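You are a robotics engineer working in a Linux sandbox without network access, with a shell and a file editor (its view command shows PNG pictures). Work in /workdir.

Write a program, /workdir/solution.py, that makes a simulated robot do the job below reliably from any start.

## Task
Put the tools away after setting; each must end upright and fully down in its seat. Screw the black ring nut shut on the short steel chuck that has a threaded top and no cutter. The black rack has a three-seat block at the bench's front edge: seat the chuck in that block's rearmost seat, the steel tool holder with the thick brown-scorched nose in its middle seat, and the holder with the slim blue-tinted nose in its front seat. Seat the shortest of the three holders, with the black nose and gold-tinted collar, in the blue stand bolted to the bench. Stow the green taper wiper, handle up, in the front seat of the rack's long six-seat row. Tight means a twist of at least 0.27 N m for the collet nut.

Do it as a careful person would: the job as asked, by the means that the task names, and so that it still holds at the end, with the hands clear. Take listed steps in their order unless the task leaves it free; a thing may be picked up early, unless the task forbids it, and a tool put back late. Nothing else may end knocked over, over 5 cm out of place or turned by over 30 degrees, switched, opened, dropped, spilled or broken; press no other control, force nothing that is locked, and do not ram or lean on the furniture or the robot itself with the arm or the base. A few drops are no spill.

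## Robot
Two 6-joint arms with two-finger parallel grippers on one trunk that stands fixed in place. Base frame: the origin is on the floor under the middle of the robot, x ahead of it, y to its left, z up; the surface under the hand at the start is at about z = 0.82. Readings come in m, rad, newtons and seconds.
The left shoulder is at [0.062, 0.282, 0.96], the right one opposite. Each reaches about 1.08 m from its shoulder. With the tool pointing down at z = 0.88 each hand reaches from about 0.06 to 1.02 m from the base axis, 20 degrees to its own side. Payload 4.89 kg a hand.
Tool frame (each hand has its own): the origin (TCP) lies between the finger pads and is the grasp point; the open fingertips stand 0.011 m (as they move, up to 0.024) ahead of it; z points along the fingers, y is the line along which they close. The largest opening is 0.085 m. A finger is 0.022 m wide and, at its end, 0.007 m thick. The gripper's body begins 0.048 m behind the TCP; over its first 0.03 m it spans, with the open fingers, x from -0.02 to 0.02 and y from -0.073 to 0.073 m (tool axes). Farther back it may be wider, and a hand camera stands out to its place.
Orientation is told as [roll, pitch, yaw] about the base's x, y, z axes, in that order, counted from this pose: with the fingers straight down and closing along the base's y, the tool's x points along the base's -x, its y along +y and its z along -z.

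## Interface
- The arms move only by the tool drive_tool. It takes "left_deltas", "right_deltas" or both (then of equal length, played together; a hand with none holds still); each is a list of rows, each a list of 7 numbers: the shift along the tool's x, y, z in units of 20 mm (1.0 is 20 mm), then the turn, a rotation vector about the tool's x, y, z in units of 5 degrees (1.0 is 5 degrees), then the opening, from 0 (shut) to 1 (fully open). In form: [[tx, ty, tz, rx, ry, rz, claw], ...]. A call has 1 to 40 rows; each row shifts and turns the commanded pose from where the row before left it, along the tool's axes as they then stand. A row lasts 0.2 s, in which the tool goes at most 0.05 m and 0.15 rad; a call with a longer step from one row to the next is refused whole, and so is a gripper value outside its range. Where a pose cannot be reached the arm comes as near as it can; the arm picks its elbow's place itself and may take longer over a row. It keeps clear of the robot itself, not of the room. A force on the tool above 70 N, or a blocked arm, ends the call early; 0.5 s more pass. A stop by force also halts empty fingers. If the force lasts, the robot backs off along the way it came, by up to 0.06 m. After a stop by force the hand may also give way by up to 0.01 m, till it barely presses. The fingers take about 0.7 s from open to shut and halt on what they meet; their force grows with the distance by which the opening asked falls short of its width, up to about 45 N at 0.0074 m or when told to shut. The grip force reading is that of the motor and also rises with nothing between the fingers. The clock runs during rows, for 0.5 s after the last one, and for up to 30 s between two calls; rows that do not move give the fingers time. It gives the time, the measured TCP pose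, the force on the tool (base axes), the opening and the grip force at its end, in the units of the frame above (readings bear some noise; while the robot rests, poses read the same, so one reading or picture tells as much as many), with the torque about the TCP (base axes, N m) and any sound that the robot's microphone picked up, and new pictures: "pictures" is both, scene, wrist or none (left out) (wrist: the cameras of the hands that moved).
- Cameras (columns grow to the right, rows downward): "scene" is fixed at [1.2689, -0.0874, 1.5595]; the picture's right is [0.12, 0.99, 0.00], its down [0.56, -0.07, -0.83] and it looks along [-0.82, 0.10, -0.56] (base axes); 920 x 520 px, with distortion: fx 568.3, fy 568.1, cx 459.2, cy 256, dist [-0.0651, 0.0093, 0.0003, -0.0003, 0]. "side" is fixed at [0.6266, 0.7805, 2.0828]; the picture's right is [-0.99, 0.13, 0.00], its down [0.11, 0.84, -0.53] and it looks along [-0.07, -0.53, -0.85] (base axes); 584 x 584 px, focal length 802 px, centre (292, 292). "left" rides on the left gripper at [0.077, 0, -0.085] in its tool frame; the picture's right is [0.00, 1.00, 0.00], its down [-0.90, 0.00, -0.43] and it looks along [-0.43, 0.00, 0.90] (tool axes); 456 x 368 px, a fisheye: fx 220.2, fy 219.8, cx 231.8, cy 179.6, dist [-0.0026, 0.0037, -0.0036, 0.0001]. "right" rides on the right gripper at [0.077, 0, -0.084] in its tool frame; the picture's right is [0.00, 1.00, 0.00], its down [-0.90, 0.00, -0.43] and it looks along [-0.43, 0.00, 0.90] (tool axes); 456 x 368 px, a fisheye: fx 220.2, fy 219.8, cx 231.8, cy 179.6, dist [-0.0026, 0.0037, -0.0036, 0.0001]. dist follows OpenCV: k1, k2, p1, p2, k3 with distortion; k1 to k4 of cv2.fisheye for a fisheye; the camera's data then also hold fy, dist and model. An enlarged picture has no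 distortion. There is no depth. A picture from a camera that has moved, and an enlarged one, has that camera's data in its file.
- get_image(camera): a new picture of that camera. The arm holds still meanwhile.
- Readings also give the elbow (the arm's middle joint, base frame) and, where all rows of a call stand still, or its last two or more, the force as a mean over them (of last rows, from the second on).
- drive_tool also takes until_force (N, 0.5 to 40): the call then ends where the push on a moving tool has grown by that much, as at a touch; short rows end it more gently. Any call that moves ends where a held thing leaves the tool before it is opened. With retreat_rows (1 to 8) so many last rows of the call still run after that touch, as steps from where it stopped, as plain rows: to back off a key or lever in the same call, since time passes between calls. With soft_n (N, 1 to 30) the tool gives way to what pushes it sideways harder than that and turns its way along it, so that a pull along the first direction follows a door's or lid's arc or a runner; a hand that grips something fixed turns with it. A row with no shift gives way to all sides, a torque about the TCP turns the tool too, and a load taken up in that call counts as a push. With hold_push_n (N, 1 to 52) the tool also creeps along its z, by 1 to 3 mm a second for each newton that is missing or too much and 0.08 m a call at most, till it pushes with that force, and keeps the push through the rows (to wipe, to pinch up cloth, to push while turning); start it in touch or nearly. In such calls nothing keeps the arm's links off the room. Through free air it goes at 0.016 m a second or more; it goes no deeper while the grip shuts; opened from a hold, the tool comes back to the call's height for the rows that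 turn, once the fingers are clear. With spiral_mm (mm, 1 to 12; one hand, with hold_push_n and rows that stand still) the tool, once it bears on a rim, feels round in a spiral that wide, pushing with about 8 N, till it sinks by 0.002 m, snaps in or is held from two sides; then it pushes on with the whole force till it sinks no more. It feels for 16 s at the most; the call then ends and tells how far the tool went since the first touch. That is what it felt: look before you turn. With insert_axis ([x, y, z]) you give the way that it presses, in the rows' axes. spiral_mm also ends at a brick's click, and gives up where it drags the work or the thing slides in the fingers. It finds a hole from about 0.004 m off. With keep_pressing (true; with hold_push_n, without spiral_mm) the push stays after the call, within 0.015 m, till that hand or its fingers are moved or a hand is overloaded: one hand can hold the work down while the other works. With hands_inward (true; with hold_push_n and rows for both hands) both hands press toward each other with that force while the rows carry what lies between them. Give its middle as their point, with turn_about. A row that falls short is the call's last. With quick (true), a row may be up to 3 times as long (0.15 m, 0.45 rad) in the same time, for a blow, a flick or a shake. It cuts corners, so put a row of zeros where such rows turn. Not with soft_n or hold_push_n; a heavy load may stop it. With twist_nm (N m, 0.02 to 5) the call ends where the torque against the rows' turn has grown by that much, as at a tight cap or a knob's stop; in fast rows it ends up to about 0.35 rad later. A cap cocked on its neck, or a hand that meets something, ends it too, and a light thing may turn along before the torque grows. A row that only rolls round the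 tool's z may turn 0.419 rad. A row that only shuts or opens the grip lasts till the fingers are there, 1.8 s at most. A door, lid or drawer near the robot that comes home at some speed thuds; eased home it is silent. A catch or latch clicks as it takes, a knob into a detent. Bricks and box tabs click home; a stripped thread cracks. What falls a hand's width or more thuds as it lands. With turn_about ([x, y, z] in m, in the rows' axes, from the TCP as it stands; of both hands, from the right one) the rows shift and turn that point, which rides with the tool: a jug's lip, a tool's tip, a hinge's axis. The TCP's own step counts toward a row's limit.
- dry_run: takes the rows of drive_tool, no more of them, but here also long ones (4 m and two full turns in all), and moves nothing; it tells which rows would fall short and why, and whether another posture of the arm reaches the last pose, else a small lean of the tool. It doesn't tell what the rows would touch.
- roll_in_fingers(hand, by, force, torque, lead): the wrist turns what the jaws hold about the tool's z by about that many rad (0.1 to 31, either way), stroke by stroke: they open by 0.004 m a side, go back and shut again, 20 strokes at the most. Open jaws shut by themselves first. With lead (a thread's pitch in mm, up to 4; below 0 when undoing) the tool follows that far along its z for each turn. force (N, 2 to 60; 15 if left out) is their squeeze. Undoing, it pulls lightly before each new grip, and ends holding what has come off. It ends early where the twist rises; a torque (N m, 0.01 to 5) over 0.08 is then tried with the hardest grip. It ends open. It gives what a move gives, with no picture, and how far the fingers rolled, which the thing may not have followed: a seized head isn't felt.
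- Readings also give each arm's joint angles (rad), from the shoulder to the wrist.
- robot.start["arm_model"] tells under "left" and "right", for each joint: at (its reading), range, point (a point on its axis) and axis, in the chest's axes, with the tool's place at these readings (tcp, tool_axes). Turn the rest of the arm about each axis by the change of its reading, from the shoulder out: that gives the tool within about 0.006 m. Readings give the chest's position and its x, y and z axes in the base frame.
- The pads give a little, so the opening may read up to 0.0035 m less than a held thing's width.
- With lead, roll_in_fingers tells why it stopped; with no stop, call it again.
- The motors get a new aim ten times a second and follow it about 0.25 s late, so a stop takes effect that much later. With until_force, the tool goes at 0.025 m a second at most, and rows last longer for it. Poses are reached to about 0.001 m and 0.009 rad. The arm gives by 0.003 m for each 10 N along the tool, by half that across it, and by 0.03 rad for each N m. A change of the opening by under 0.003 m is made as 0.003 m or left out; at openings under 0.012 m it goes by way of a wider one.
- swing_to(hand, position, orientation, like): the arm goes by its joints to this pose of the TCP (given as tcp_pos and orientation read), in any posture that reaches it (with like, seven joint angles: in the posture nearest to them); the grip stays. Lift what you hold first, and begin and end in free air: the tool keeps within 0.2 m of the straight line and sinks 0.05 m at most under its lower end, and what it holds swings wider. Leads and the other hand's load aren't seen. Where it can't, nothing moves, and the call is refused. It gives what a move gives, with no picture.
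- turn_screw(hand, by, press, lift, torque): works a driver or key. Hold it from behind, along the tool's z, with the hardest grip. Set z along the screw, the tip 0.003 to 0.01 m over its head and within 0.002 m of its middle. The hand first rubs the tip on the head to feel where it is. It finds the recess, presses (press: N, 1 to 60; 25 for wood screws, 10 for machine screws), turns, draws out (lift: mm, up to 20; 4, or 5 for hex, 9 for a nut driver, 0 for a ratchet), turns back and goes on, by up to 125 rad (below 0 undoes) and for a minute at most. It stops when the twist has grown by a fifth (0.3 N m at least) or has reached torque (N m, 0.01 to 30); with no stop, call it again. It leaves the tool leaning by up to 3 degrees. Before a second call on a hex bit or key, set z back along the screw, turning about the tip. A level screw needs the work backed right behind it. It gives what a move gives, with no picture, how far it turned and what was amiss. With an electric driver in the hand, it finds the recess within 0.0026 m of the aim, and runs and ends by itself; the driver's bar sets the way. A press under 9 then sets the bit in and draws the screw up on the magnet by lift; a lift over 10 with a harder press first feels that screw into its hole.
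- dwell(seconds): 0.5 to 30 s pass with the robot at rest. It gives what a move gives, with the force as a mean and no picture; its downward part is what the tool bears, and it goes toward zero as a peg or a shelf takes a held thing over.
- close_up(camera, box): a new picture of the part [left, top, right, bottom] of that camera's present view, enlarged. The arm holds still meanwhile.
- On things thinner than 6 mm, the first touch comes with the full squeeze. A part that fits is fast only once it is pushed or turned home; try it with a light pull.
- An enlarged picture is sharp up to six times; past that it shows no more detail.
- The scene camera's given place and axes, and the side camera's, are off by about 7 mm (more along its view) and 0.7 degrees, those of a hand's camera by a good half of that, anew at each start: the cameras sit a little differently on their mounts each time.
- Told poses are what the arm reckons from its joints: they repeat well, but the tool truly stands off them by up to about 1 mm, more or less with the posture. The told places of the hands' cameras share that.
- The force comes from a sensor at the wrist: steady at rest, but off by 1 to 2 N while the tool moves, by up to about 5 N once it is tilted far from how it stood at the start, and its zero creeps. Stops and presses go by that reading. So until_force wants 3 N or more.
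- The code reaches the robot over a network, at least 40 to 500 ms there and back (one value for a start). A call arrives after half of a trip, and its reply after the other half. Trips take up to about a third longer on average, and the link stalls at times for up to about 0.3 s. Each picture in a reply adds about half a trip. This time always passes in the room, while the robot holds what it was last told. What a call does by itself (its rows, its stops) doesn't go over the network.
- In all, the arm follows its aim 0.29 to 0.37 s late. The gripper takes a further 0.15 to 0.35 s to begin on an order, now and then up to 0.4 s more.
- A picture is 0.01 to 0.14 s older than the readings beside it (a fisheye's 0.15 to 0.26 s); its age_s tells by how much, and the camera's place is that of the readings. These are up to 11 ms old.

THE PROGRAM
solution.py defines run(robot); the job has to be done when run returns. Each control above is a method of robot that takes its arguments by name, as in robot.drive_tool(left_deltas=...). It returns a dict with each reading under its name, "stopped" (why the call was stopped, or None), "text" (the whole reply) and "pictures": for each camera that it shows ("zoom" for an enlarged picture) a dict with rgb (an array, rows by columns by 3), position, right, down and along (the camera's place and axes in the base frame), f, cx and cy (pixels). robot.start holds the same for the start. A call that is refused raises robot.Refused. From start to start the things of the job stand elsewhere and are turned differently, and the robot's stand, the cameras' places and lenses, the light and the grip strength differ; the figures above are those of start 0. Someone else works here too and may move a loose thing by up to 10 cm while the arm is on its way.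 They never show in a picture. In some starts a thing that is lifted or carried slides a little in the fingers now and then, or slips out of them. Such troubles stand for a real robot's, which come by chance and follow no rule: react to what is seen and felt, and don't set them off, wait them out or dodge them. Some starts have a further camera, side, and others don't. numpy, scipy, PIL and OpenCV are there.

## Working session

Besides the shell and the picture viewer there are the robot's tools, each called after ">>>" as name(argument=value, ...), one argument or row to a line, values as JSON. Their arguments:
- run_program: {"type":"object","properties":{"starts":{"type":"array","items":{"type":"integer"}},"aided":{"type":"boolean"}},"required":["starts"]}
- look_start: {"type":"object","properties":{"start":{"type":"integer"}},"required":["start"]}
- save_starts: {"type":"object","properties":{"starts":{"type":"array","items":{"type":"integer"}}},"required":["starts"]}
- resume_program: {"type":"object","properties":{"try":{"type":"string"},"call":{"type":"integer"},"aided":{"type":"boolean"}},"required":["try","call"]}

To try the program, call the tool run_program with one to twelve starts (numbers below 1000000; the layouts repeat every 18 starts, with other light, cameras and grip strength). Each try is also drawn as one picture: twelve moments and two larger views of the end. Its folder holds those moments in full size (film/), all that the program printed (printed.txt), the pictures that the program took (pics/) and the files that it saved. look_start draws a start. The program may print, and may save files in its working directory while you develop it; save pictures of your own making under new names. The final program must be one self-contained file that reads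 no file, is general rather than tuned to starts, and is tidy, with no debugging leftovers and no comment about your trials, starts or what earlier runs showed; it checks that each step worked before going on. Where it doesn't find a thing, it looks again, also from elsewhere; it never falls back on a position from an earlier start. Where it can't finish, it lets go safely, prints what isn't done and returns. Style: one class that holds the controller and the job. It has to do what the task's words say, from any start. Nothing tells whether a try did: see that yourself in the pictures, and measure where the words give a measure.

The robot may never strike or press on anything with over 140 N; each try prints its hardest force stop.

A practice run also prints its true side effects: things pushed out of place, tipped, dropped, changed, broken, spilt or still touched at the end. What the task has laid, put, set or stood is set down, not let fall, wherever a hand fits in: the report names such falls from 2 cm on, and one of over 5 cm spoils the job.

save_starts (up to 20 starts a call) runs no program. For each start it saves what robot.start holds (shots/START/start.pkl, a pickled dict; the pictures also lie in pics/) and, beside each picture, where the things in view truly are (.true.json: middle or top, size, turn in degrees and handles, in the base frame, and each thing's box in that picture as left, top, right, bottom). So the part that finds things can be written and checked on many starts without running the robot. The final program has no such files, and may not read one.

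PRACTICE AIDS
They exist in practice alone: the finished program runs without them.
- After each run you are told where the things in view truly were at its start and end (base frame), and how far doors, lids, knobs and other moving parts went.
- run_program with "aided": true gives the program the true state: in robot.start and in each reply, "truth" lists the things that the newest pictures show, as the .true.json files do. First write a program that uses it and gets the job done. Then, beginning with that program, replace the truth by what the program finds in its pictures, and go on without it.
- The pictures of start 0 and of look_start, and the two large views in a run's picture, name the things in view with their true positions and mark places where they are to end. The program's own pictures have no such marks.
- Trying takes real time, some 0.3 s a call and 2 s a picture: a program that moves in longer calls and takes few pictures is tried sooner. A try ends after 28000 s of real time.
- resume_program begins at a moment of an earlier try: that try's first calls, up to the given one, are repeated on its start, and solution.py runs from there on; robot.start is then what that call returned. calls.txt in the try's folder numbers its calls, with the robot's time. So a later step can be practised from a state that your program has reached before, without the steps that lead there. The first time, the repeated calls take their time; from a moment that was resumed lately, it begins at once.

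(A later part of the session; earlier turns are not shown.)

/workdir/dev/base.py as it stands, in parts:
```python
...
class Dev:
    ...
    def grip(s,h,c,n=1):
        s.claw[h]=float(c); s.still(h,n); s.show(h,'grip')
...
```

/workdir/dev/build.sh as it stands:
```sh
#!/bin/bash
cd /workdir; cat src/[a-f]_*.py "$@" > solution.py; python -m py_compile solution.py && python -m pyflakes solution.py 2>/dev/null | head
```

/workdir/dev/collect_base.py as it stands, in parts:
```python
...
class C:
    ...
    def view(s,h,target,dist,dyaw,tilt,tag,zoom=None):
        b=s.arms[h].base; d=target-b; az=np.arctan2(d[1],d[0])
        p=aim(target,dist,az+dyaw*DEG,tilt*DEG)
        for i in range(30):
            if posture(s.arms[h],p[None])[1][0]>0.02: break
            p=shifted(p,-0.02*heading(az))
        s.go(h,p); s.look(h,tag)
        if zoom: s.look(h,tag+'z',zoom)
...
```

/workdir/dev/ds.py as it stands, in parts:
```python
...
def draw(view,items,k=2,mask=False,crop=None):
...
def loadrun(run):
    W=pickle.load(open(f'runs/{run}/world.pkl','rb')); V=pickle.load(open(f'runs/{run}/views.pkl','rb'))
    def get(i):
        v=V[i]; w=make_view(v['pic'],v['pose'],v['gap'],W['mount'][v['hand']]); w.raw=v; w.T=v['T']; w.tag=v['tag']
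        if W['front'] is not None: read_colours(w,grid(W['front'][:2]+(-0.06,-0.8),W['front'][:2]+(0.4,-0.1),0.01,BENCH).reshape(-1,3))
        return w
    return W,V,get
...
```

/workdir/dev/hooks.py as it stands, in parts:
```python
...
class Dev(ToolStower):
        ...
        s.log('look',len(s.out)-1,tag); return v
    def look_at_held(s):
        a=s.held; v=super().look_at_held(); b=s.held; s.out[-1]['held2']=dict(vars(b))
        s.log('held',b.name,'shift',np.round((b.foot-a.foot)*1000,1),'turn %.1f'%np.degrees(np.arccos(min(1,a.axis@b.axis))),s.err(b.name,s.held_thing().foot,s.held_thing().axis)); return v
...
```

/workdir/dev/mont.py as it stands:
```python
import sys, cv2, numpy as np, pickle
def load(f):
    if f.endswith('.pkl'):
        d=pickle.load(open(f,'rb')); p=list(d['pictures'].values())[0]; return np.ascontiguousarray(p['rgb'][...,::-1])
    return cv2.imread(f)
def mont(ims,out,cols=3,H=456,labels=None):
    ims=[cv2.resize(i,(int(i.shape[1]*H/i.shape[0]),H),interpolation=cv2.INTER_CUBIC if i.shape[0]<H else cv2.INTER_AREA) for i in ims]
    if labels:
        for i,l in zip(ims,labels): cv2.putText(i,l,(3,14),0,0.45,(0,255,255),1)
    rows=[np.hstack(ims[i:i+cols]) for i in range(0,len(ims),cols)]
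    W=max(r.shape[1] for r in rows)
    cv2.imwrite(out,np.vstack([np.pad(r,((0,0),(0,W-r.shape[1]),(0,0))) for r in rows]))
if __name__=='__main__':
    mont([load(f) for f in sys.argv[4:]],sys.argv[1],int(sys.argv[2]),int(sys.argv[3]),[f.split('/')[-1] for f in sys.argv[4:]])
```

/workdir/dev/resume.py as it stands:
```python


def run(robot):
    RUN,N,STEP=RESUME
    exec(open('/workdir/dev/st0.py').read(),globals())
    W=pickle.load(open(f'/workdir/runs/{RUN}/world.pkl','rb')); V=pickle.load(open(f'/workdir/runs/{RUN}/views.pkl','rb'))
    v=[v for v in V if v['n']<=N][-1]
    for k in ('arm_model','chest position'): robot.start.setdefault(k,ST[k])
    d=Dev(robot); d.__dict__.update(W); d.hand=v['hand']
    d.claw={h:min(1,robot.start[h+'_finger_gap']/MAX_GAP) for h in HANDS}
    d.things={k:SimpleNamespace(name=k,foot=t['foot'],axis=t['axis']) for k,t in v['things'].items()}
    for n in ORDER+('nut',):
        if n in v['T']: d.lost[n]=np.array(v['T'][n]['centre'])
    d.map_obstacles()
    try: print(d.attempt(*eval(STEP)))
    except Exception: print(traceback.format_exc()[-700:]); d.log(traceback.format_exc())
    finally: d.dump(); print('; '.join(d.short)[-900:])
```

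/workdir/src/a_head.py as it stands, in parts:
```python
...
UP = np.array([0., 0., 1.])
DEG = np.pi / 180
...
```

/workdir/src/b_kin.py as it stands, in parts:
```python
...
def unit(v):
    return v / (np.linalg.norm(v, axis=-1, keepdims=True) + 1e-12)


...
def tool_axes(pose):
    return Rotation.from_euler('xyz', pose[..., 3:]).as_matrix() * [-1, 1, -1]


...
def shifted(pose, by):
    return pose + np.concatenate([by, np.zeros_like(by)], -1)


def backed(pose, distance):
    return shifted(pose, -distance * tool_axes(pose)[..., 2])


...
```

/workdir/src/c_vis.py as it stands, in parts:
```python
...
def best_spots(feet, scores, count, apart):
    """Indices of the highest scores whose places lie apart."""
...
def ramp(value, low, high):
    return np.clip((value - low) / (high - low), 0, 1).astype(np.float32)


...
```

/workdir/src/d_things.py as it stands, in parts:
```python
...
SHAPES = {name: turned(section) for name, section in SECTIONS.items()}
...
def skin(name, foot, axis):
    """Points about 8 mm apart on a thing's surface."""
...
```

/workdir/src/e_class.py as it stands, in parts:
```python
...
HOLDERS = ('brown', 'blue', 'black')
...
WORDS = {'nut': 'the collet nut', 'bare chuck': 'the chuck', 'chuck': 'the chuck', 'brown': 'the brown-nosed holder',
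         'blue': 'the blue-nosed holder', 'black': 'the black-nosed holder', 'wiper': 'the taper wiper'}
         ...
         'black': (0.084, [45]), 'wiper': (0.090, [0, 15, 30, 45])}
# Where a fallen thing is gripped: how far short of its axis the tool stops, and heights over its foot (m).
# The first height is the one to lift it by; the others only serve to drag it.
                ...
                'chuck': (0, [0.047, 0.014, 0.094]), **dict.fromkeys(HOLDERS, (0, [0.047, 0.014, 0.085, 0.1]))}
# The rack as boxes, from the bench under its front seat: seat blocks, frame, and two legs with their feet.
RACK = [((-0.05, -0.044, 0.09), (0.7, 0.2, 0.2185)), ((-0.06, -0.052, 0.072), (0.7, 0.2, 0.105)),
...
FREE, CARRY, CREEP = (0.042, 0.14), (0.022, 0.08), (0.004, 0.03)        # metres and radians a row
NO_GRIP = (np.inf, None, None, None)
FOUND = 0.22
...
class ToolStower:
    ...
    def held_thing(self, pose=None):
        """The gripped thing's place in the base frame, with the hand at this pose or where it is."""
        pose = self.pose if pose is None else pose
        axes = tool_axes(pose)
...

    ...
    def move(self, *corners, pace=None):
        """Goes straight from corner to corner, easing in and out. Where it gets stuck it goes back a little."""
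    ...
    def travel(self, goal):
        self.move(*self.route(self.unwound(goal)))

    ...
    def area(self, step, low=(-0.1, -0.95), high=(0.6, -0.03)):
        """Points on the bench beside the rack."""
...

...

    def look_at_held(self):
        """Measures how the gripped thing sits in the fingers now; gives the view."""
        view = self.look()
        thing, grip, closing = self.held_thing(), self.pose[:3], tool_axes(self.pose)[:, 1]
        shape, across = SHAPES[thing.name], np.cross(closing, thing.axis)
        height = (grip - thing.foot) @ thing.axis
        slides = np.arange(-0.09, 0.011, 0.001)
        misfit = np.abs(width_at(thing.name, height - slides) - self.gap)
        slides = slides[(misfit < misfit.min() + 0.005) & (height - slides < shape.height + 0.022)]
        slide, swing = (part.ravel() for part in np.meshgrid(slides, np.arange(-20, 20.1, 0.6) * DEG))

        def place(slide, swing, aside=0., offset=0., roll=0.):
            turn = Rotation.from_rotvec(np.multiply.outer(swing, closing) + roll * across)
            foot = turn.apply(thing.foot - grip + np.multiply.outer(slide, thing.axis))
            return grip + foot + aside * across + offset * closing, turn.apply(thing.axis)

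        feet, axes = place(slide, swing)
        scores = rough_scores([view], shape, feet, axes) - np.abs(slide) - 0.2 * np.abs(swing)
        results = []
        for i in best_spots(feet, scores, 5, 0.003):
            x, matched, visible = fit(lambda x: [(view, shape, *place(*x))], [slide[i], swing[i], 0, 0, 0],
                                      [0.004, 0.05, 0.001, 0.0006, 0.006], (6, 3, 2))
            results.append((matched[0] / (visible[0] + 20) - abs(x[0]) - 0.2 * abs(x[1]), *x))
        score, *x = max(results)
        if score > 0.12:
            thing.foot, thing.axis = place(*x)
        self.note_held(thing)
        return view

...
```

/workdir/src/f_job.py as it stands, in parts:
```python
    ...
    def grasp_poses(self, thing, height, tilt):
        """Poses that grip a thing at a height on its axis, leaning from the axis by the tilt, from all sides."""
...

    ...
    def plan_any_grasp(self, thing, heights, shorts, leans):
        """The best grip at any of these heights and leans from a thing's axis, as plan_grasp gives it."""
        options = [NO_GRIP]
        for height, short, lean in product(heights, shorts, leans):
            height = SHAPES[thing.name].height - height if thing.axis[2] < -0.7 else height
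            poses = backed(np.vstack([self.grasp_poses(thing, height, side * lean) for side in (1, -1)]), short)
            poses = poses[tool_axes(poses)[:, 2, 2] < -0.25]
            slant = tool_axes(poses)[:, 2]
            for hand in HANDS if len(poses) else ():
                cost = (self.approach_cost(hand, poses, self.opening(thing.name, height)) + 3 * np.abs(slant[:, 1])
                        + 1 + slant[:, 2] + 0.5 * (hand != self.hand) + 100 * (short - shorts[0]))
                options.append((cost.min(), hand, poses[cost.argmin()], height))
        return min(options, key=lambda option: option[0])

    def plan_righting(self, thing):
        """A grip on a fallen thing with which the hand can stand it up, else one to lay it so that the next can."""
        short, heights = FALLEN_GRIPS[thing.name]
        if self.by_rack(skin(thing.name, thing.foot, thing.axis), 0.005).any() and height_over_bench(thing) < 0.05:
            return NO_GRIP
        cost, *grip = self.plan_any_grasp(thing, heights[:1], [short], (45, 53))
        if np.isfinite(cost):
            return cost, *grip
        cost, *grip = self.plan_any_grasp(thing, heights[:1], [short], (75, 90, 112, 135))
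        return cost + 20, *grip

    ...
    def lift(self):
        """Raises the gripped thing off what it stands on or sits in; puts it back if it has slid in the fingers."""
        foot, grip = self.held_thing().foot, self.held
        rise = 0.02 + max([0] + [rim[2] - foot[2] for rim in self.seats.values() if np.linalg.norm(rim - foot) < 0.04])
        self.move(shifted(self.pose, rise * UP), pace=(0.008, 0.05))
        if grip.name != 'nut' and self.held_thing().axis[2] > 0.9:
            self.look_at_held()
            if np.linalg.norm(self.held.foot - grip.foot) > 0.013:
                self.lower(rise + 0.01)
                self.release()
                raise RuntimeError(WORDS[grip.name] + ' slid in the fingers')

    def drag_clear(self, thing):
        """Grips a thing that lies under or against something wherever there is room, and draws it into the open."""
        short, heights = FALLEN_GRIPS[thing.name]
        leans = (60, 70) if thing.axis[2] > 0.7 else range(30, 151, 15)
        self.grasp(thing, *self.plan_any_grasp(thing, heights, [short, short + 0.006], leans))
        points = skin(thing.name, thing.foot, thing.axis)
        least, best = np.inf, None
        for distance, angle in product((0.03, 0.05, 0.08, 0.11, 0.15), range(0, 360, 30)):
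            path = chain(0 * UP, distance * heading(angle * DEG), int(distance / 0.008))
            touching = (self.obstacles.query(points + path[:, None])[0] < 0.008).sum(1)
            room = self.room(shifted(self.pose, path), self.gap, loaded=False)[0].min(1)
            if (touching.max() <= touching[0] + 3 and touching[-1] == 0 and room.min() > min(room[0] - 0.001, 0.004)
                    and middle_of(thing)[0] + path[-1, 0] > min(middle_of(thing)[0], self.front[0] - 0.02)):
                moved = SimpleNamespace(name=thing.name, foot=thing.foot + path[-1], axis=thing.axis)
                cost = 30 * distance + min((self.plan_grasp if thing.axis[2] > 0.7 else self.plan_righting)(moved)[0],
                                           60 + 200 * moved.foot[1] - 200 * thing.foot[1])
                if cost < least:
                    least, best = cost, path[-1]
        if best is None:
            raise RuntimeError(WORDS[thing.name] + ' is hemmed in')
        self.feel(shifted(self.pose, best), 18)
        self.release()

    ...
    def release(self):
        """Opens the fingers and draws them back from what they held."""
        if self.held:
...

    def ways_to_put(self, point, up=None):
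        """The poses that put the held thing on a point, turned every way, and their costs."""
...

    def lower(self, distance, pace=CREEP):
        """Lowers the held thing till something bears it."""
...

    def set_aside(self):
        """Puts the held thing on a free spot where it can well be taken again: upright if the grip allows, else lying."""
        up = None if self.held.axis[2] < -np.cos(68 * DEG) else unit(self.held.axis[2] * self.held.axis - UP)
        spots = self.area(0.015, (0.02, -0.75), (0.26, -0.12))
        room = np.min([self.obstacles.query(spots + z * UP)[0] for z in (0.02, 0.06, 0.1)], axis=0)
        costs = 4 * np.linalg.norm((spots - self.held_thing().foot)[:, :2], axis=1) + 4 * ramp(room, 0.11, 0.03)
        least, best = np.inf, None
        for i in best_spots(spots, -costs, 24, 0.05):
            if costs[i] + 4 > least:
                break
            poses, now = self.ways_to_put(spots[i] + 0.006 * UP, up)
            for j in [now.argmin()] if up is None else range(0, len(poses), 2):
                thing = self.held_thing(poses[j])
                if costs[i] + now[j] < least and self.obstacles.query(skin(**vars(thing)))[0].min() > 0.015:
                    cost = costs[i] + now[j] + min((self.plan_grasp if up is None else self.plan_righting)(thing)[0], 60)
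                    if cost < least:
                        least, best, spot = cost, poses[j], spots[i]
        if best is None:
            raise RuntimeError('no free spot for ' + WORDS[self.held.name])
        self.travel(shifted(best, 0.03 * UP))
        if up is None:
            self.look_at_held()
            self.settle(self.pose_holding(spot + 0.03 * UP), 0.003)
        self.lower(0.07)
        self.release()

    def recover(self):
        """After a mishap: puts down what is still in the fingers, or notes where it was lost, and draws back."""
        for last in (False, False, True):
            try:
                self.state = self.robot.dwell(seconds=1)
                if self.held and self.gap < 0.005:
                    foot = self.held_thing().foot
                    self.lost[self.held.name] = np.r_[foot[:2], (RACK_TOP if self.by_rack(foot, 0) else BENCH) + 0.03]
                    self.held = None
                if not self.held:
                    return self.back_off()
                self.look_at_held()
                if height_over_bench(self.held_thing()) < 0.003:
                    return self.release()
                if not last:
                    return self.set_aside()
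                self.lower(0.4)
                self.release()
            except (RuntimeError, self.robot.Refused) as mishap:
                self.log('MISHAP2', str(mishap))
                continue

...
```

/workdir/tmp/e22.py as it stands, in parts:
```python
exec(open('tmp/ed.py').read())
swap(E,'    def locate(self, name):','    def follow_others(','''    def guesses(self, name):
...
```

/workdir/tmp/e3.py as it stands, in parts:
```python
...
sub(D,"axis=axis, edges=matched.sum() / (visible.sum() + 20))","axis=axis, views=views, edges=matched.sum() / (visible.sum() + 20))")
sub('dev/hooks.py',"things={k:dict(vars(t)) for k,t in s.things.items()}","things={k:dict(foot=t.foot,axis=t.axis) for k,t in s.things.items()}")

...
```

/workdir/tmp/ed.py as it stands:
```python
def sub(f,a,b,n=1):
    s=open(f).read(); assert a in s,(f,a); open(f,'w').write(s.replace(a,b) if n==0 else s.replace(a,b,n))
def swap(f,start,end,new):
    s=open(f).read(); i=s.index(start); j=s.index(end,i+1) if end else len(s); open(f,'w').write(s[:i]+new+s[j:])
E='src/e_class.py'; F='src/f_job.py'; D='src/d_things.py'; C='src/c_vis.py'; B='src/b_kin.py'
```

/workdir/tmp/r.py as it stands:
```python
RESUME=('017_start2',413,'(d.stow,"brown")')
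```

>>> resume_program(
  try="017_start2",
  call=413,
  aided=true,
)

```text
start 2: the program ran to its end; ended at 1105 s after 64 calls; force stops 0; side effects: holder was dropped, not set down; chuck/cap was dropped, not set down; picture: runs/018_start2/film.png
truly, at the start (base frame, m): collet chuck middle [0.82, 0.12, 0.882], turned -90.0 degrees; taper wiper middle [0.654, 0.13, 0.873], turned -13.0 degrees; rack seat 7 top [0.57, 0.455, 1.008], turned -90.0 degrees; rack seat 3 top [0.754, 0.317, 1.008], turned -90.0 degrees; tool holder middle [0.612, -0.263, 0.907], turned 101.0 degrees; rack seat 2 top [0.649, 0.311, 1.008], turned -90.0 degrees; tool holder middle [0.621, -0.135, 0.912], turned 101.0 degrees; rack seat 1 top [0.562, 0.303, 1.008], turned -90.0 degrees; tool holder middle [0.614, -0.022, 0.897], turned 133.0 degrees; assembly stand top [0.82, 0.12, 0.832], turned -90.0 degrees
truly, at the end (base frame, m): collet chuck middle [0.544, 0.2, 0.851], turned 146.0 degrees; taper wiper middle [0.484, 0.217, 0.873], turned -23.0 degrees; rack seat 7 top [0.57, 0.455, 1.008], turned -90.0 degrees; rack seat 3 top [0.754, 0.317, 1.008], turned -90.0 degrees; tool holder middle [0.649, 0.311, 1.095], turned -103.0 degrees; rack seat 2 top [0.649, 0.311, 1.008], turned -90.0 degrees; tool holder middle [0.621, -0.135, 0.912], turned 101.0 degrees; rack seat 1 top [0.562, 0.303, 1.008], turned -90.0 degrees; tool holder middle [0.614, -0.022, 0.897], turned 133.0 degrees; assembly stand top [0.82, 0.12, 0.832], turned -90.0 degrees; collet nut middle [0.518, 0.162, 0.851], turned -34.0 degrees
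None
brown@90; brown@102
```

```bash
cd /workdir; cut -c1-220 runs/018_start2/log.txt | sed -n 1,62p
```

```text
   #1 t965 r 5  [0.5179, -0.3556, 1.0543] [ -0.3 -20.4 -47.2] F [-0.5, 0.2, 1.9] T [0.08, 0.04, 0.03] gap 0.05 0.0 
#2 look 0 look_around<locate
   #3 t970 r 16  [0.5223, -0.4386, 1.0539] [  0.4 -20.3  52.6] F [-0.4, 0.8, 0.2] T [-0.11, -0.06, -0.04] gap 0.05 0.0 
#4 look 1 look_around<locate
#4 located brown [ 0.59  -0.315  0.851] [-0.394 -0.919  0.005] 0.44 err [-1.6 -0.9 -0.2] tilt 89.7 true 90
   #5 t973 r 1  [0.5222, -0.4385, 1.0539] [  0.4 -20.3  52.6] F [-0.6, 0.9, 0.2] T [-0.12, -0.08, -0.06] gap 0.0851 0.0 
   #6 t980 r 31  [0.5429, -0.4141, 0.9351] [   4.4   36.4 -110.2] F [-0.4, 1.2, 0.7] T [-0.17, -0.02, -0.1] gap 0.0851 0.1 
#7 look 2 recheck<recheck
#7 recheck brown [-0.2 -0.8 -0. ] err [-1.8 -1.7 -0.2] tilt 89.7 true 90
   #8 t982 r 5  [0.5571, -0.3854, 0.8913] [   3.8   36.9 -111. ] F [-0.1, 0.9, 0.7] T [-0.15, 0.0, -0.06] gap 0.0851 0.1 
#9 look 3 recheck<recheck
#9 recheck brown [ 0.1 -0.2 -0. ] err [-1.7 -1.9 -0.2] tilt 89.7 true 90
   #10 t986 r 12 {'until_force': 7} [0.5696, -0.3609, 0.8547] [   4.2   36.3 -111.2] F [0.0, 1.1, 0.8] T [-0.18, 0.02, -0.06] gap 0.0851 0.0 
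   #11 t988 r 1  [0.5699, -0.361, 0.8545] [   4.    36.4 -111.3] F [0.7, 1.3, 0.5] T [-0.21, 0.1, -0.05] gap 0.0623 22.6 
   #12 t990 r 6  [0.57, -0.3616, 0.8744] [   4.    36.1 -111.2] F [0.1, 1.3, -9.0] T [-0.38, 0.09, -0.07] gap 0.0619 21.5 
   #13 t992 r 5  [0.5693, -0.3616, 0.9048] [   4.    36.5 -111.3] F [-0.2, 1.2, -11.8] T [-0.04, -0.08, -0.12] gap 0.0619 22.1 
   #14 t1000 r 37  [0.5939, -0.3105, 0.9057] [  1.5 -52.8 -51. ] F [-0.3, 1.1, -8.3] T [0.31, 0.26, -0.05] gap 0.0619 21.1 
#15 look 4 look_at_held<look_at_held
#15 held brown shift [-3.6  1.4 -0.1] turn 1.1 err [-17.   21.1   9.4] tilt 0.8 true 31
   #16 t1002 r 4  [0.5931, -0.3107, 0.8961] [  0.7 -52.4 -50.3] F [-0.4, 0.7, -8.4] T [0.37, 0.28, 0.01] gap 0.0619 21.8 
   #17 t1005 r 18 {'until_force': 14} [0.5928, -0.3103, 0.8756] [  0.8 -52.4 -50.4] F [1.4, 1.0, -5.0] T [0.42, 0.29, -0.05] gap 0.0619 21.9 stopped in row 8 (right hand): the force on the tool changed by as much as was 
   #18 t1006 r 1  [0.593, -0.3106, 0.8755] [  0.8 -52.4 -50.4] F [0.8, 0.9, 2.7] T [0.22, 0.28, -0.1] gap 0.0851 0.0 
   #19 t1009 r 8  [0.5411, -0.2506, 0.9362] [  0.8 -52.4 -50.4] F [0.7, 0.5, 2.4] T [0.24, 0.22, -0.07] gap 0.0851 0.1 
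   #20 t1011 r 9  [0.5543, -0.2784, 1.1197] [ -0.1 -20.  -38.4] F [0.3, 0.2, 0.7] T [0.01, 0.09, -0.01] gap 0.0851 0.1 
#21 look 5 look_around<locate
   #22 t1016 r 16  [0.57, -0.3605, 1.1184] [  0.  -19.9  61. ] F [-0.5, 1.5, 0.7] T [-0.21, -0.07, -0.09] gap 0.0851 0.2 
#23 look 6 look_around<locate
   #24 t1020 r 8  [0.6122, -0.447, 1.0488] [  0.1 -20.1  24.4] F [-0.7, 1.2, 1.1] T [-0.18, -0.03, -0.07] gap 0.0851 0.0 
#25 look 7 look_around<locate
   #26 t1025 r 16  [0.647, -0.3709, 1.049] [ -0.2 -20.3 -75. ] F [-0.3, 0.1, 0.8] T [0.07, -0.03, 0.02] gap 0.0851 0.1 
#27 look 8 look_around<locate
#27 located brown [ 0.612 -0.355  0.864] [ 0.573 -0.793 -0.207] 0.35 err [-2.2 -0.2  1.2] tilt 101.9 true 101
   #28 t1029 r 1  [0.647, -0.3709, 1.049] [ -0.2 -20.3 -75. ] F [-0.4, 0.1, 0.8] T [0.07, -0.04, 0.02] gap 0.0851 0.0 
   #29 t1033 r 16  [0.6806, -0.4601, 0.922] [  6.4  49.  -50.2] F [-0.8, 0.6, -1.6] T [0.12, -0.01, -0.08] gap 0.0851 0.0 
#30 look 9 recheck<recheck
#30 recheck brown [ 1.1 -1.  -0. ] err [-1.1 -1.3  1.2] tilt 101.9 true 101
   #31 t1035 r 5  [0.6587, -0.4254, 0.8876] [  5.8  48.7 -50.7] F [-0.9, 0.9, -1.8] T [0.11, -0.05, -0.08] gap 0.0851 0.0 
#32 look 10 recheck<recheck
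#32 recheck brown [ 0.2 -0.5 -0. ] err [-0.9 -1.8  1.2] tilt 101.9 true 101
   #33 t1038 r 12 {'until_force': 7} [0.6415, -0.3972, 0.8574] [  6.5  48.8 -50.2] F [-0.2, 1.0, -1.9] T [0.12, 0.04, 0.02] gap 0.0851 0.1 
   #34 t1040 r 1  [0.6419, -0.3971, 0.8576] [  6.3  48.8 -50.3] F [-0.2, 1.0, -1.8] T [0.12, 0.05, -0.01] gap 0.0629 22.0 
   #35 t1042 r 6  [0.6426, -0.3971, 0.8772] [  6.3  48.7 -50.3] F [-1.2, 0.7, -13.1] T [0.14, -0.04, -0.12] gap 0.0623 21.0 
   #36 t1044 r 5  [0.6427, -0.3974, 0.906] [  6.4  48.6 -50.3] F [-1.7, 1.8, -11.5] T [-0.03, -0.12, -0.12] gap 0.0619 20.2 
   #37 t1050 r 27  [0.6084, -0.3552, 0.906] [  0.3 -52.6 -50. ] F [-0.3, 0.7, -8.9] T [0.3, 0.2, -0.03] gap 0.0619 20.6 
#38 look 11 look_at_held<look_at_held
#38 held brown shift [ 6.4 -1.1 -7.2] turn 10.8 err [-13.4  15.    8.9] tilt 11.2 true 31
   #39 t1053 r 6  [0.6088, -0.3544, 0.9004] [  0.4 -63.8 -49.9] F [-0.2, 0.6, -8.7] T [0.4, 0.3, 0.0] gap 0.0619 20.9 
   #40 t1056 r 18 {'until_force': 14} [0.6095, -0.3546, 0.8773] [  0.4 -64.  -50.1] F [-0.5, 1.0, -5.1] T [0.49, 0.24, 0.12] gap 0.0619 20.6 stopped in row 9 (right hand): the force on the tool changed by as much as was 
   #41 t1057 r 1  [0.6095, -0.3546, 0.8775] [  0.5 -64.1 -50.2] F [-0.4, 0.8, 2.7] T [0.31, 0.19, 0.0] gap 0.0851 0.0 
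   #42 t1059 r 8  [0.5604, -0.2969, 0.9142] [  0.5 -64.1 -50.1] F [0.1, 0.7, 2.1] T [0.28, 0.19, -0.07] gap 0.0851 0.1 
   #43 t1062 r 10  [0.5714, -0.3209, 1.1161] [  0.2 -20.  -43.6] F [-0.2, 0.0, 0.8] T [0.06, 0.01, 0.03] gap 0.0851 0.1 
#44 look 12 look_around<locate
   #45 t1066 r 16  [0.5809, -0.4031, 1.1161] [  0.2 -19.9  56.2] F [-0.4, 0.7, 0.4] T [-0.11, -0.04, -0.05] gap 0.0851 0.1 
#46 look 13 look_around<locate
#46 located brown [ 0.605 -0.351  0.82 ] [0. 0. 1.] 0.35 err [-1.  -1.5 -0. ] tilt 0.0 true 0
   #47 t1068 r 1  [0.5809, -0.403, 1.1161] [  0.1 -19.9  56.2] F [-0.2, 0.8, 0.5] T [-0.12, 0.0, -0.03] gap 0.056 0.0 
   #48 t1073 r 19  [0.5485, -0.3047, 0.994] [ -0.4 -44.9 -39.7] F [-0.3, 0.4, 2.4] T [0.15, 0.16, -0.01] gap 0.056 0.1 
#49 look 14 recheck<recheck
#49 recheck brown [ 0.1  0.4 -0. ] err [-1.  -1.1 -0. ] tilt 0.0 true 0
   #50 t1075 r 5  [0.578, -0.3283, 0.9542] [  0.4 -45.2 -40.2] F [-0.1, 0.4, 2.7] T [0.19, 0.21, 0.0] gap 0.056 0.0 
#51 look 15 recheck<recheck
#51 recheck brown [-0.1 -0.1 -0. ] err [-1.1 -1.2 -0. ] tilt 0.0 true 0
```

```bash
cd /workdir; cat > tmp/e23.py <<'E'
exec(open('tmp/ed.py').read())
swap(E,'# Where a fallen thing is gripped','# The rack as boxes','''# Where a fallen thing is gripped to stand it up: height over its foot (m) and leans of the tool from its axis.
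# The long holders are taken above their centre of mass, so that they swing toward upright if they swing.
RIGHTING = {'nut': (0.017, [45, 53]), 'chuck': (0.047, [45, 53]), 'brown': (0.088, [55, 65, 75]),
            'blue': (0.088, [55, 65, 75]), 'black': (0.047, [45, 53]), 'wiper': (0.093, [45, 53])}
# How far short of a fallen thing's axis the tool stops, and the heights at which to shift it, the best first.
FALLEN_GRIPS = {'nut': (0.01, [0.017]), 'wiper': (0.006, [0.093, 0.062, 0.034, 0.012]),
                'chuck': (0, [0.047, 0.014, 0.094]), **dict.fromkeys(HOLDERS, (0.003, [0.047, 0.014, 0.088, 0.1]))}
''')
sub(F,'''        cost, *grip = self.plan_any_grasp(thing, heights[:1], [short], (45, 53))
''','''        height, leans = RIGHTING[thing.name]
        cost, *grip = self.plan_any_grasp(thing, [height], [short], leans)
''')
swap(F,'    def set_aside(self):','    def recover(self):','''    def plan_aside(self, up):
        """The pose that puts the held thing on a free spot where it can well be taken again; None if there is none."""
        spots = self.area(0.015, (0.02, -0.75), (0.26, -0.12))
        room = np.min([self.obstacles.query(spots + z * UP)[0] for z in (0.02, 0.06, 0.1)], axis=0)
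        costs = 4 * np.linalg.norm((spots - self.held_thing().foot)[:, :2], axis=1) + 4 * ramp(room, 0.11, 0.03)
        plan_next = self.plan_grasp if up is None else self.plan_righting
        least, best = np.inf, None
        for i in best_spots(spots, -costs, 24, 0.05):
            if costs[i] + 4 > least:
                break
            poses, now = self.ways_to_put(spots[i] + 0.006 * UP, up)
            for j in [now.argmin()] if up is None else range(0, len(poses), 2):
                thing = self.held_thing(poses[j])
                if costs[i] + now[j] < least and self.obstacles.query(skin(**vars(thing)))[0].min() > 0.015:
                    cost = costs[i] + now[j] + min(plan_next(thing)[0], 60)
                    if cost < least:
                        least, best = cost, poses[j]
        return best

    def set_aside(self):
        """Puts the held thing down on the bench: upright if the grip allows, else lying."""
        for _ in range(3):
            axis = self.held.axis
            pose = self.plan_aside(None) if axis[2] < -np.cos(82 * DEG) else None
            pose = self.plan_aside(unit(axis[2] * axis - UP)) if pose is None else pose
            if pose is None:
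                raise RuntimeError('no free spot for ' + WORDS[self.held.name])
            self.travel(shifted(pose, 0.03 * UP))
            if self.held_thing().axis[2] < 0.9 or self.held.name == 'nut':
                break
            self.look_at_held(SWUNG)
            if self.held.axis @ axis > np.cos(4 * DEG):
                break
        self.lower(0.08)
        self.release()

''')
sub(F,'''        self.move(shifted(self.pose, rise * UP), pace=(0.008, 0.05))
        if grip.name != 'nut' and self.held_thing().axis[2] > 0.9:
            self.look_at_held()
''','''        self.move(shifted(self.pose, rise * UP), pace=(0.008, 0.05))
        if grip.name in HOLDERS and self.held_thing().axis[2] < 0.7:
            self.move(shifted(self.pose, 0.04 * UP), pace=(0.008, 0.05))
            self.look_at_held(SWUNG)
        elif grip.name != 'nut' and self.held_thing().axis[2] > 0.9:
            self.look_at_held()
''')
sub(E,'''    def look_at_held(self):
        """Measures how the gripped thing sits in the fingers now; gives the view."""''','''    def look_at_held(self, sway=20 * DEG):
        """Measures how the gripped thing sits in the fingers now, if it has swung by up to the sway; gives the view."""''')
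sub(E,"np.arange(-20, 20.1, 0.6) * DEG))","np.arange(-sway, sway, 0.6 * DEG)))")
sub(E,"- np.abs(slide) - 0.2 * np.abs(swing)","- np.abs(slide) - 0.07 * np.abs(swing) / sway")
sub(E,"- abs(x[0]) - 0.2 * abs(x[1]), *x))","- abs(x[0]) - 0.07 * abs(x[1]) / sway, *x))")
sub(E,"NO_GRIP = ","SWUNG = 55 * DEG                            # how far a holder that is lifted on its side may swing in the fingers\nNO_GRIP = ")
sub('dev/hooks.py','''    def look_at_held(s):
        a=s.held; v=super().look_at_held();''','''    def look_at_held(s,*k):
        a=s.held; v=super().look_at_held(*k);''')
E
python tmp/e23.py; dev/build.sh dev/hooks.py dev/resume.py tmp/r.py
```

```text
(no output)
```

>>> resume_program(
  try="017_start2",
  call=413,
  aided=true,
)

```text
start 2: the program ran to its end; ended at 1045 s after 41 calls; force stops 0; side effects: holder was dropped, not set down; chuck/cap was dropped, not set down; picture: runs/019_start2/film.png
truly, at the start (base frame, m): collet chuck middle [0.82, 0.12, 0.882], turned -90.0 degrees; taper wiper middle [0.654, 0.13, 0.873], turned -13.0 degrees; rack seat 7 top [0.57, 0.455, 1.008], turned -90.0 degrees; rack seat 3 top [0.754, 0.317, 1.008], turned -90.0 degrees; tool holder middle [0.612, -0.263, 0.907], turned 101.0 degrees; rack seat 2 top [0.649, 0.311, 1.008], turned -90.0 degrees; tool holder middle [0.621, -0.135, 0.912], turned 101.0 degrees; rack seat 1 top [0.562, 0.303, 1.008], turned -90.0 degrees; tool holder middle [0.614, -0.022, 0.897], turned 133.0 degrees; assembly stand top [0.82, 0.12, 0.832], turned -90.0 degrees
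truly, at the end (base frame, m): collet chuck middle [0.544, 0.2, 0.851], turned 146.0 degrees; taper wiper middle [0.484, 0.217, 0.873], turned -23.0 degrees; rack seat 7 top [0.57, 0.455, 1.008], turned -90.0 degrees; rack seat 3 top [0.754, 0.317, 1.008], turned -90.0 degrees; tool holder middle [0.649, 0.311, 1.095], turned -180.0 degrees; rack seat 2 top [0.649, 0.311, 1.008], turned -90.0 degrees; tool holder middle [0.621, -0.135, 0.912], turned 101.0 degrees; rack seat 1 top [0.562, 0.303, 1.008], turned -90.0 degrees; tool holder middle [0.614, -0.022, 0.897], turned 133.0 degrees; assembly stand top [0.82, 0.12, 0.832], turned -90.0 degrees; collet nut middle [0.518, 0.162, 0.851], turned -34.0 degrees
None
brown@90; brown moved 0.03
```

```bash
cd /workdir; cut -c1-200 runs/019_start2/log.txt | sed -n 5,36p
```

```text
#4 located brown [ 0.59  -0.315  0.851] [-0.393 -0.919  0.004] 0.45 err [-1.5 -0.8 -0.4] tilt 89.8 true 90
   #5 t973 r 1  [0.522, -0.4388, 1.0544] [ -0.2 -20.1  52.9] F [-0.1, 1.4, 0.0] T [-0.17, -0.04, -0.05] gap 0.058 0.1 
   #6 t975 r 6  [0.5385, -0.4192, 0.9561] [ -3.1 -14.4  67.5] F [-0.3, 0.0, 0.5] T [-0.01, -0.05, -0.03] gap 0.058 0.0 
#7 look 2 recheck<recheck
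#7 recheck brown [ 0.6  0.9 -0. ] err [-0.9  0.1 -0.4] tilt 89.8 true 90
   #8 t977 r 5  [0.5484, -0.4059, 0.903] [ -3.2 -14.9  67.5] F [-0.1, 1.3, 0.2] T [-0.18, 0.0, -0.05] gap 0.058 0.0 
#9 look 3 recheck<recheck
#9 recheck brown [-0.1  0.1  0. ] err [-1.   0.1 -0.4] tilt 89.8 true 90
   #10 t980 r 12 {'until_force': 7} [0.5551, -0.3971, 0.8606] [ -3.2 -14.9  68. ] F [0.0, 0.9, 0.8] T [-0.13, 0.01, -0.02] gap 0.058 0.0 
   #11 t982 r 1  [0.5552, -0.3971, 0.8608] [ -3.2 -14.9  68. ] F [0.4, 0.9, 1.3] T [-0.16, 0.03, -0.04] gap 0.0344 21.4 
   #12 t984 r 6  [0.5551, -0.3966, 0.8802] [ -3.1 -14.6  68. ] F [0.4, 1.6, -8.4] T [-0.23, 0.07, -0.05] gap 0.0344 22.2 
   #13 t987 r 9  [0.5549, -0.3962, 0.9195] [ -3.1 -14.3  68. ] F [-0.2, 0.8, -11.1] T [-0.4, 0.1, -0.04] gap 0.034 21.8 
#14 look 4 look_at_held<look_at_held
#14 held brown shift [20.5  0.4 56. ] turn 34.2 err [  2.6   5.4 -17.4] tilt 55.0 true 41
   #15 t990 r 6  [0.5541, -0.3963, 0.9651] [ -3.3 -14.7  68. ] F [-0.1, 0.1, -10.9] T [-0.32, 0.13, -0.03] gap 0.034 21.1 
   #16 t994 r 19  [0.5981, -0.3049, 0.9664] [ 0.1 39.9 78.6] F [-0.3, 0.3, -11.1] T [0.03, -0.06, 0.08] gap 0.034 21.5 
#17 look 5 look_at_held<look_at_held
#17 held brown shift [-11.7  -0.2  10.1] turn 1.0 err [ -2.4  -8.2 -29. ] tilt 1.7 true 4
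   #18 t999 r 20 {'until_force': 14} [0.5986, -0.3056, 0.9162] [ 0.  39.9 78.5] F [-0.5, -0.4, -7.6] T [0.11, -0.21, 0.11] gap 0.034 21.7 stopped in row 15 (right hand): the force on the tool changed 
   #19 t1000 r 1  [0.5981, -0.3052, 0.916] [ 0.  40.3 78.5] F [-1.1, 0.4, 0.6] T [0.05, -0.14, 0.12] gap 0.0583 0.0 
   #20 t1002 r 8  [0.6108, -0.2421, 0.9922] [ 0.  40.3 78.5] F [-1.0, -0.3, 0.7] T [0.19, -0.12, 0.09] gap 0.0583 0.1 
   #21 t1006 r 16  [0.5524, -0.3453, 1.0819] [ -0.1 -20.2  36.3] F [-0.6, 1.1, 0.9] T [-0.17, -0.04, -0.07] gap 0.0583 0.1 
#22 look 6 look_around<locate
   #23 t1010 r 15  [0.5151, -0.2476, 1.0601] [  0.3 -34.8 -38.6] F [-0.7, 0.5, 1.4] T [0.04, 0.03, 0.03] gap 0.0583 0.2 
#24 look 7 look_around<locate
#24 located brown [ 0.595 -0.31   0.82 ] [0. 0. 1.] 0.38 err [-2.1 -1.  -0. ] tilt 0.0 true 0
   #25 t1013 r 1  [0.5151, -0.2476, 1.0602] [  0.3 -34.8 -38.6] F [-0.7, 0.6, 1.6] T [0.05, 0.03, 0.03] gap 0.0557 0.0 
   #26 t1015 r 5  [0.539, -0.2626, 0.9937] [ -0.2 -45.  -39.8] F [0.0, 1.0, 2.5] T [0.12, 0.2, -0.03] gap 0.0557 0.1 
#27 look 8 recheck<recheck
#27 recheck brown [ 0.4  0.3 -0. ] err [-1.7 -0.7 -0. ] tilt 0.0 true 0
   #28 t1017 r 5  [0.5684, -0.2879, 0.9547] [ -0.2 -45.  -39.8] F [0.1, 0.5, 2.1] T [0.14, 0.19, -0.02] gap 0.0557 0.0 
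#29 look 9 recheck<recheck
```

```bash
cd /workdir; cat > tmp/c11.py <<'E'
exec(open('dev/ds.py').read())
W,V,get=loadrun('019_start2'); ims=[]
for i in (4,5):
    v=V[i]; ax=tool_axes(v['pose']); h=v['held2']
    ims.append(draw(get(i),[(SHAPES['brown'],v['pose'][:3]+ax@h['foot'],ax@h['axis'])],k=2))
cv2.imwrite('tmp/o.png',np.hstack(ims))
E
python tmp/c11.py
```

```text
(no output)
```

View /workdir/tmp/o.png

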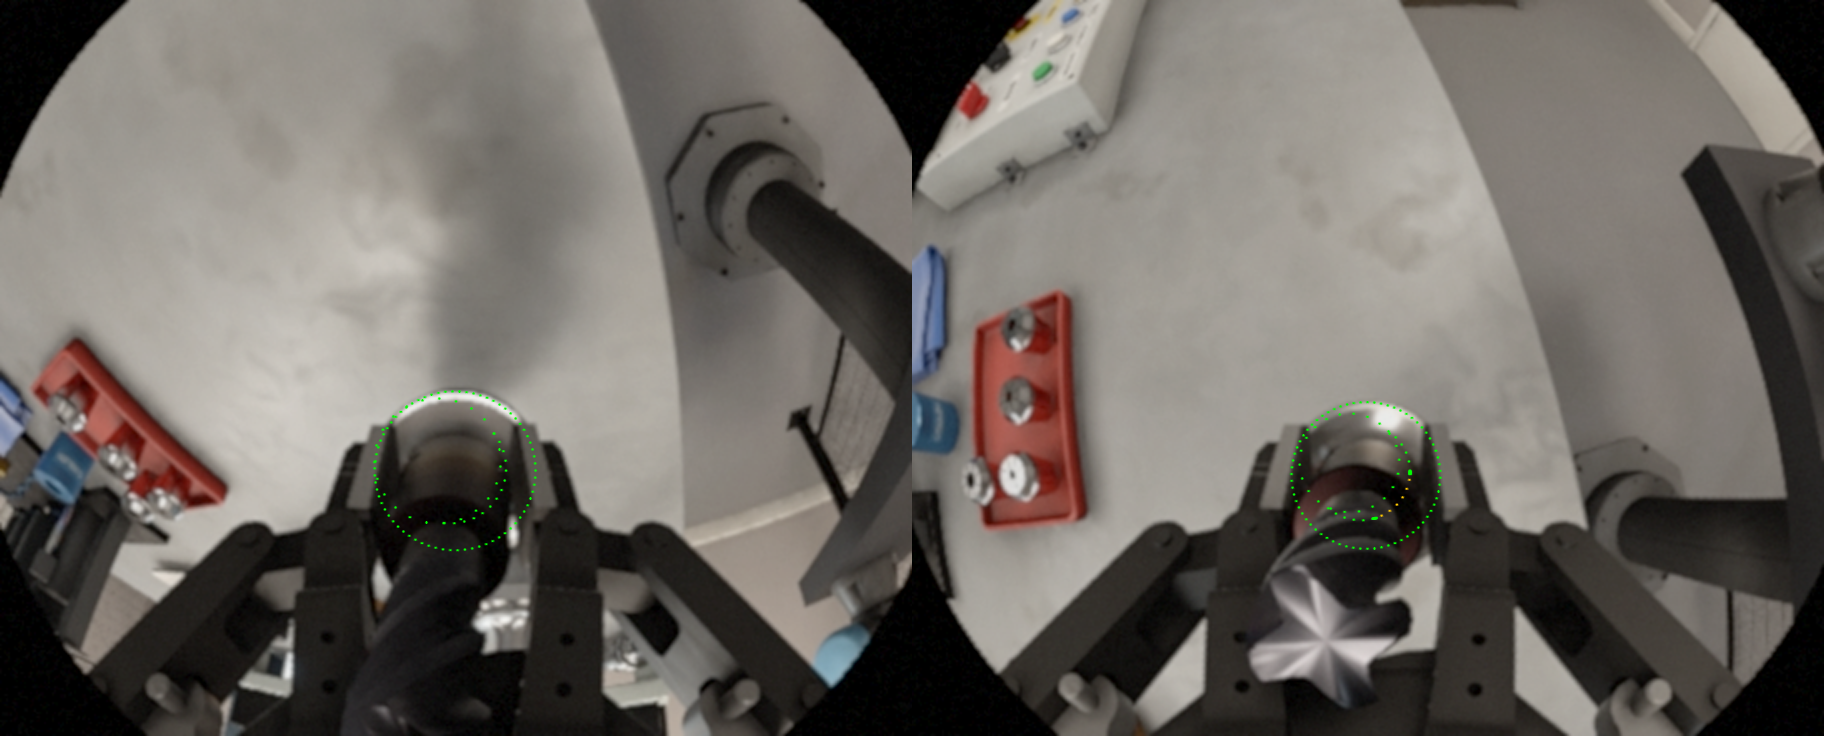

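```bash
cd /workdir; cat > tmp/e24.py <<'E'
exec(open('tmp/ed.py').read())
swap(E,'# Where a fallen thing is gripped to stand','# How far short of a fallen','''# Where a fallen thing is gripped to stand it up: height over its foot (m), and leans of the tool from its axis
# (below 0 with the camera toward its top). The long holders are taken above their centre of mass, so that they
# swing toward upright if they swing.
EITHER_WAY = [45, 53, -45, -53]
RIGHTING = {'nut': (0.017, EITHER_WAY), 'chuck': (0.047, EITHER_WAY), 'brown': (0.088, [55, 65, 75]),
            'blue': (0.088, [55, 65, 75]), 'black': (0.047, EITHER_WAY), 'wiper': (0.093, EITHER_WAY)}
''')
sub(F,"poses = backed(np.vstack([self.grasp_poses(thing, height, side * lean) for side in (1, -1)]), short)","poses = backed(self.grasp_poses(thing, height, lean), short)")
sub(F,"[short], (75, 90, 112, 135))","[short], (75, 90, 112, 135, -90, -112, -135))")
sub(F,"leans = (60, 70) if thing.axis[2] > 0.7 else range(30, 151, 15)","leans = (60, 70, -60, -70) if thing.axis[2] > 0.7 else np.r_[30:151:15, -150:-29:15]")
E
python tmp/e24.py; dev/build.sh dev/hooks.py
```

```text
(no output)
```

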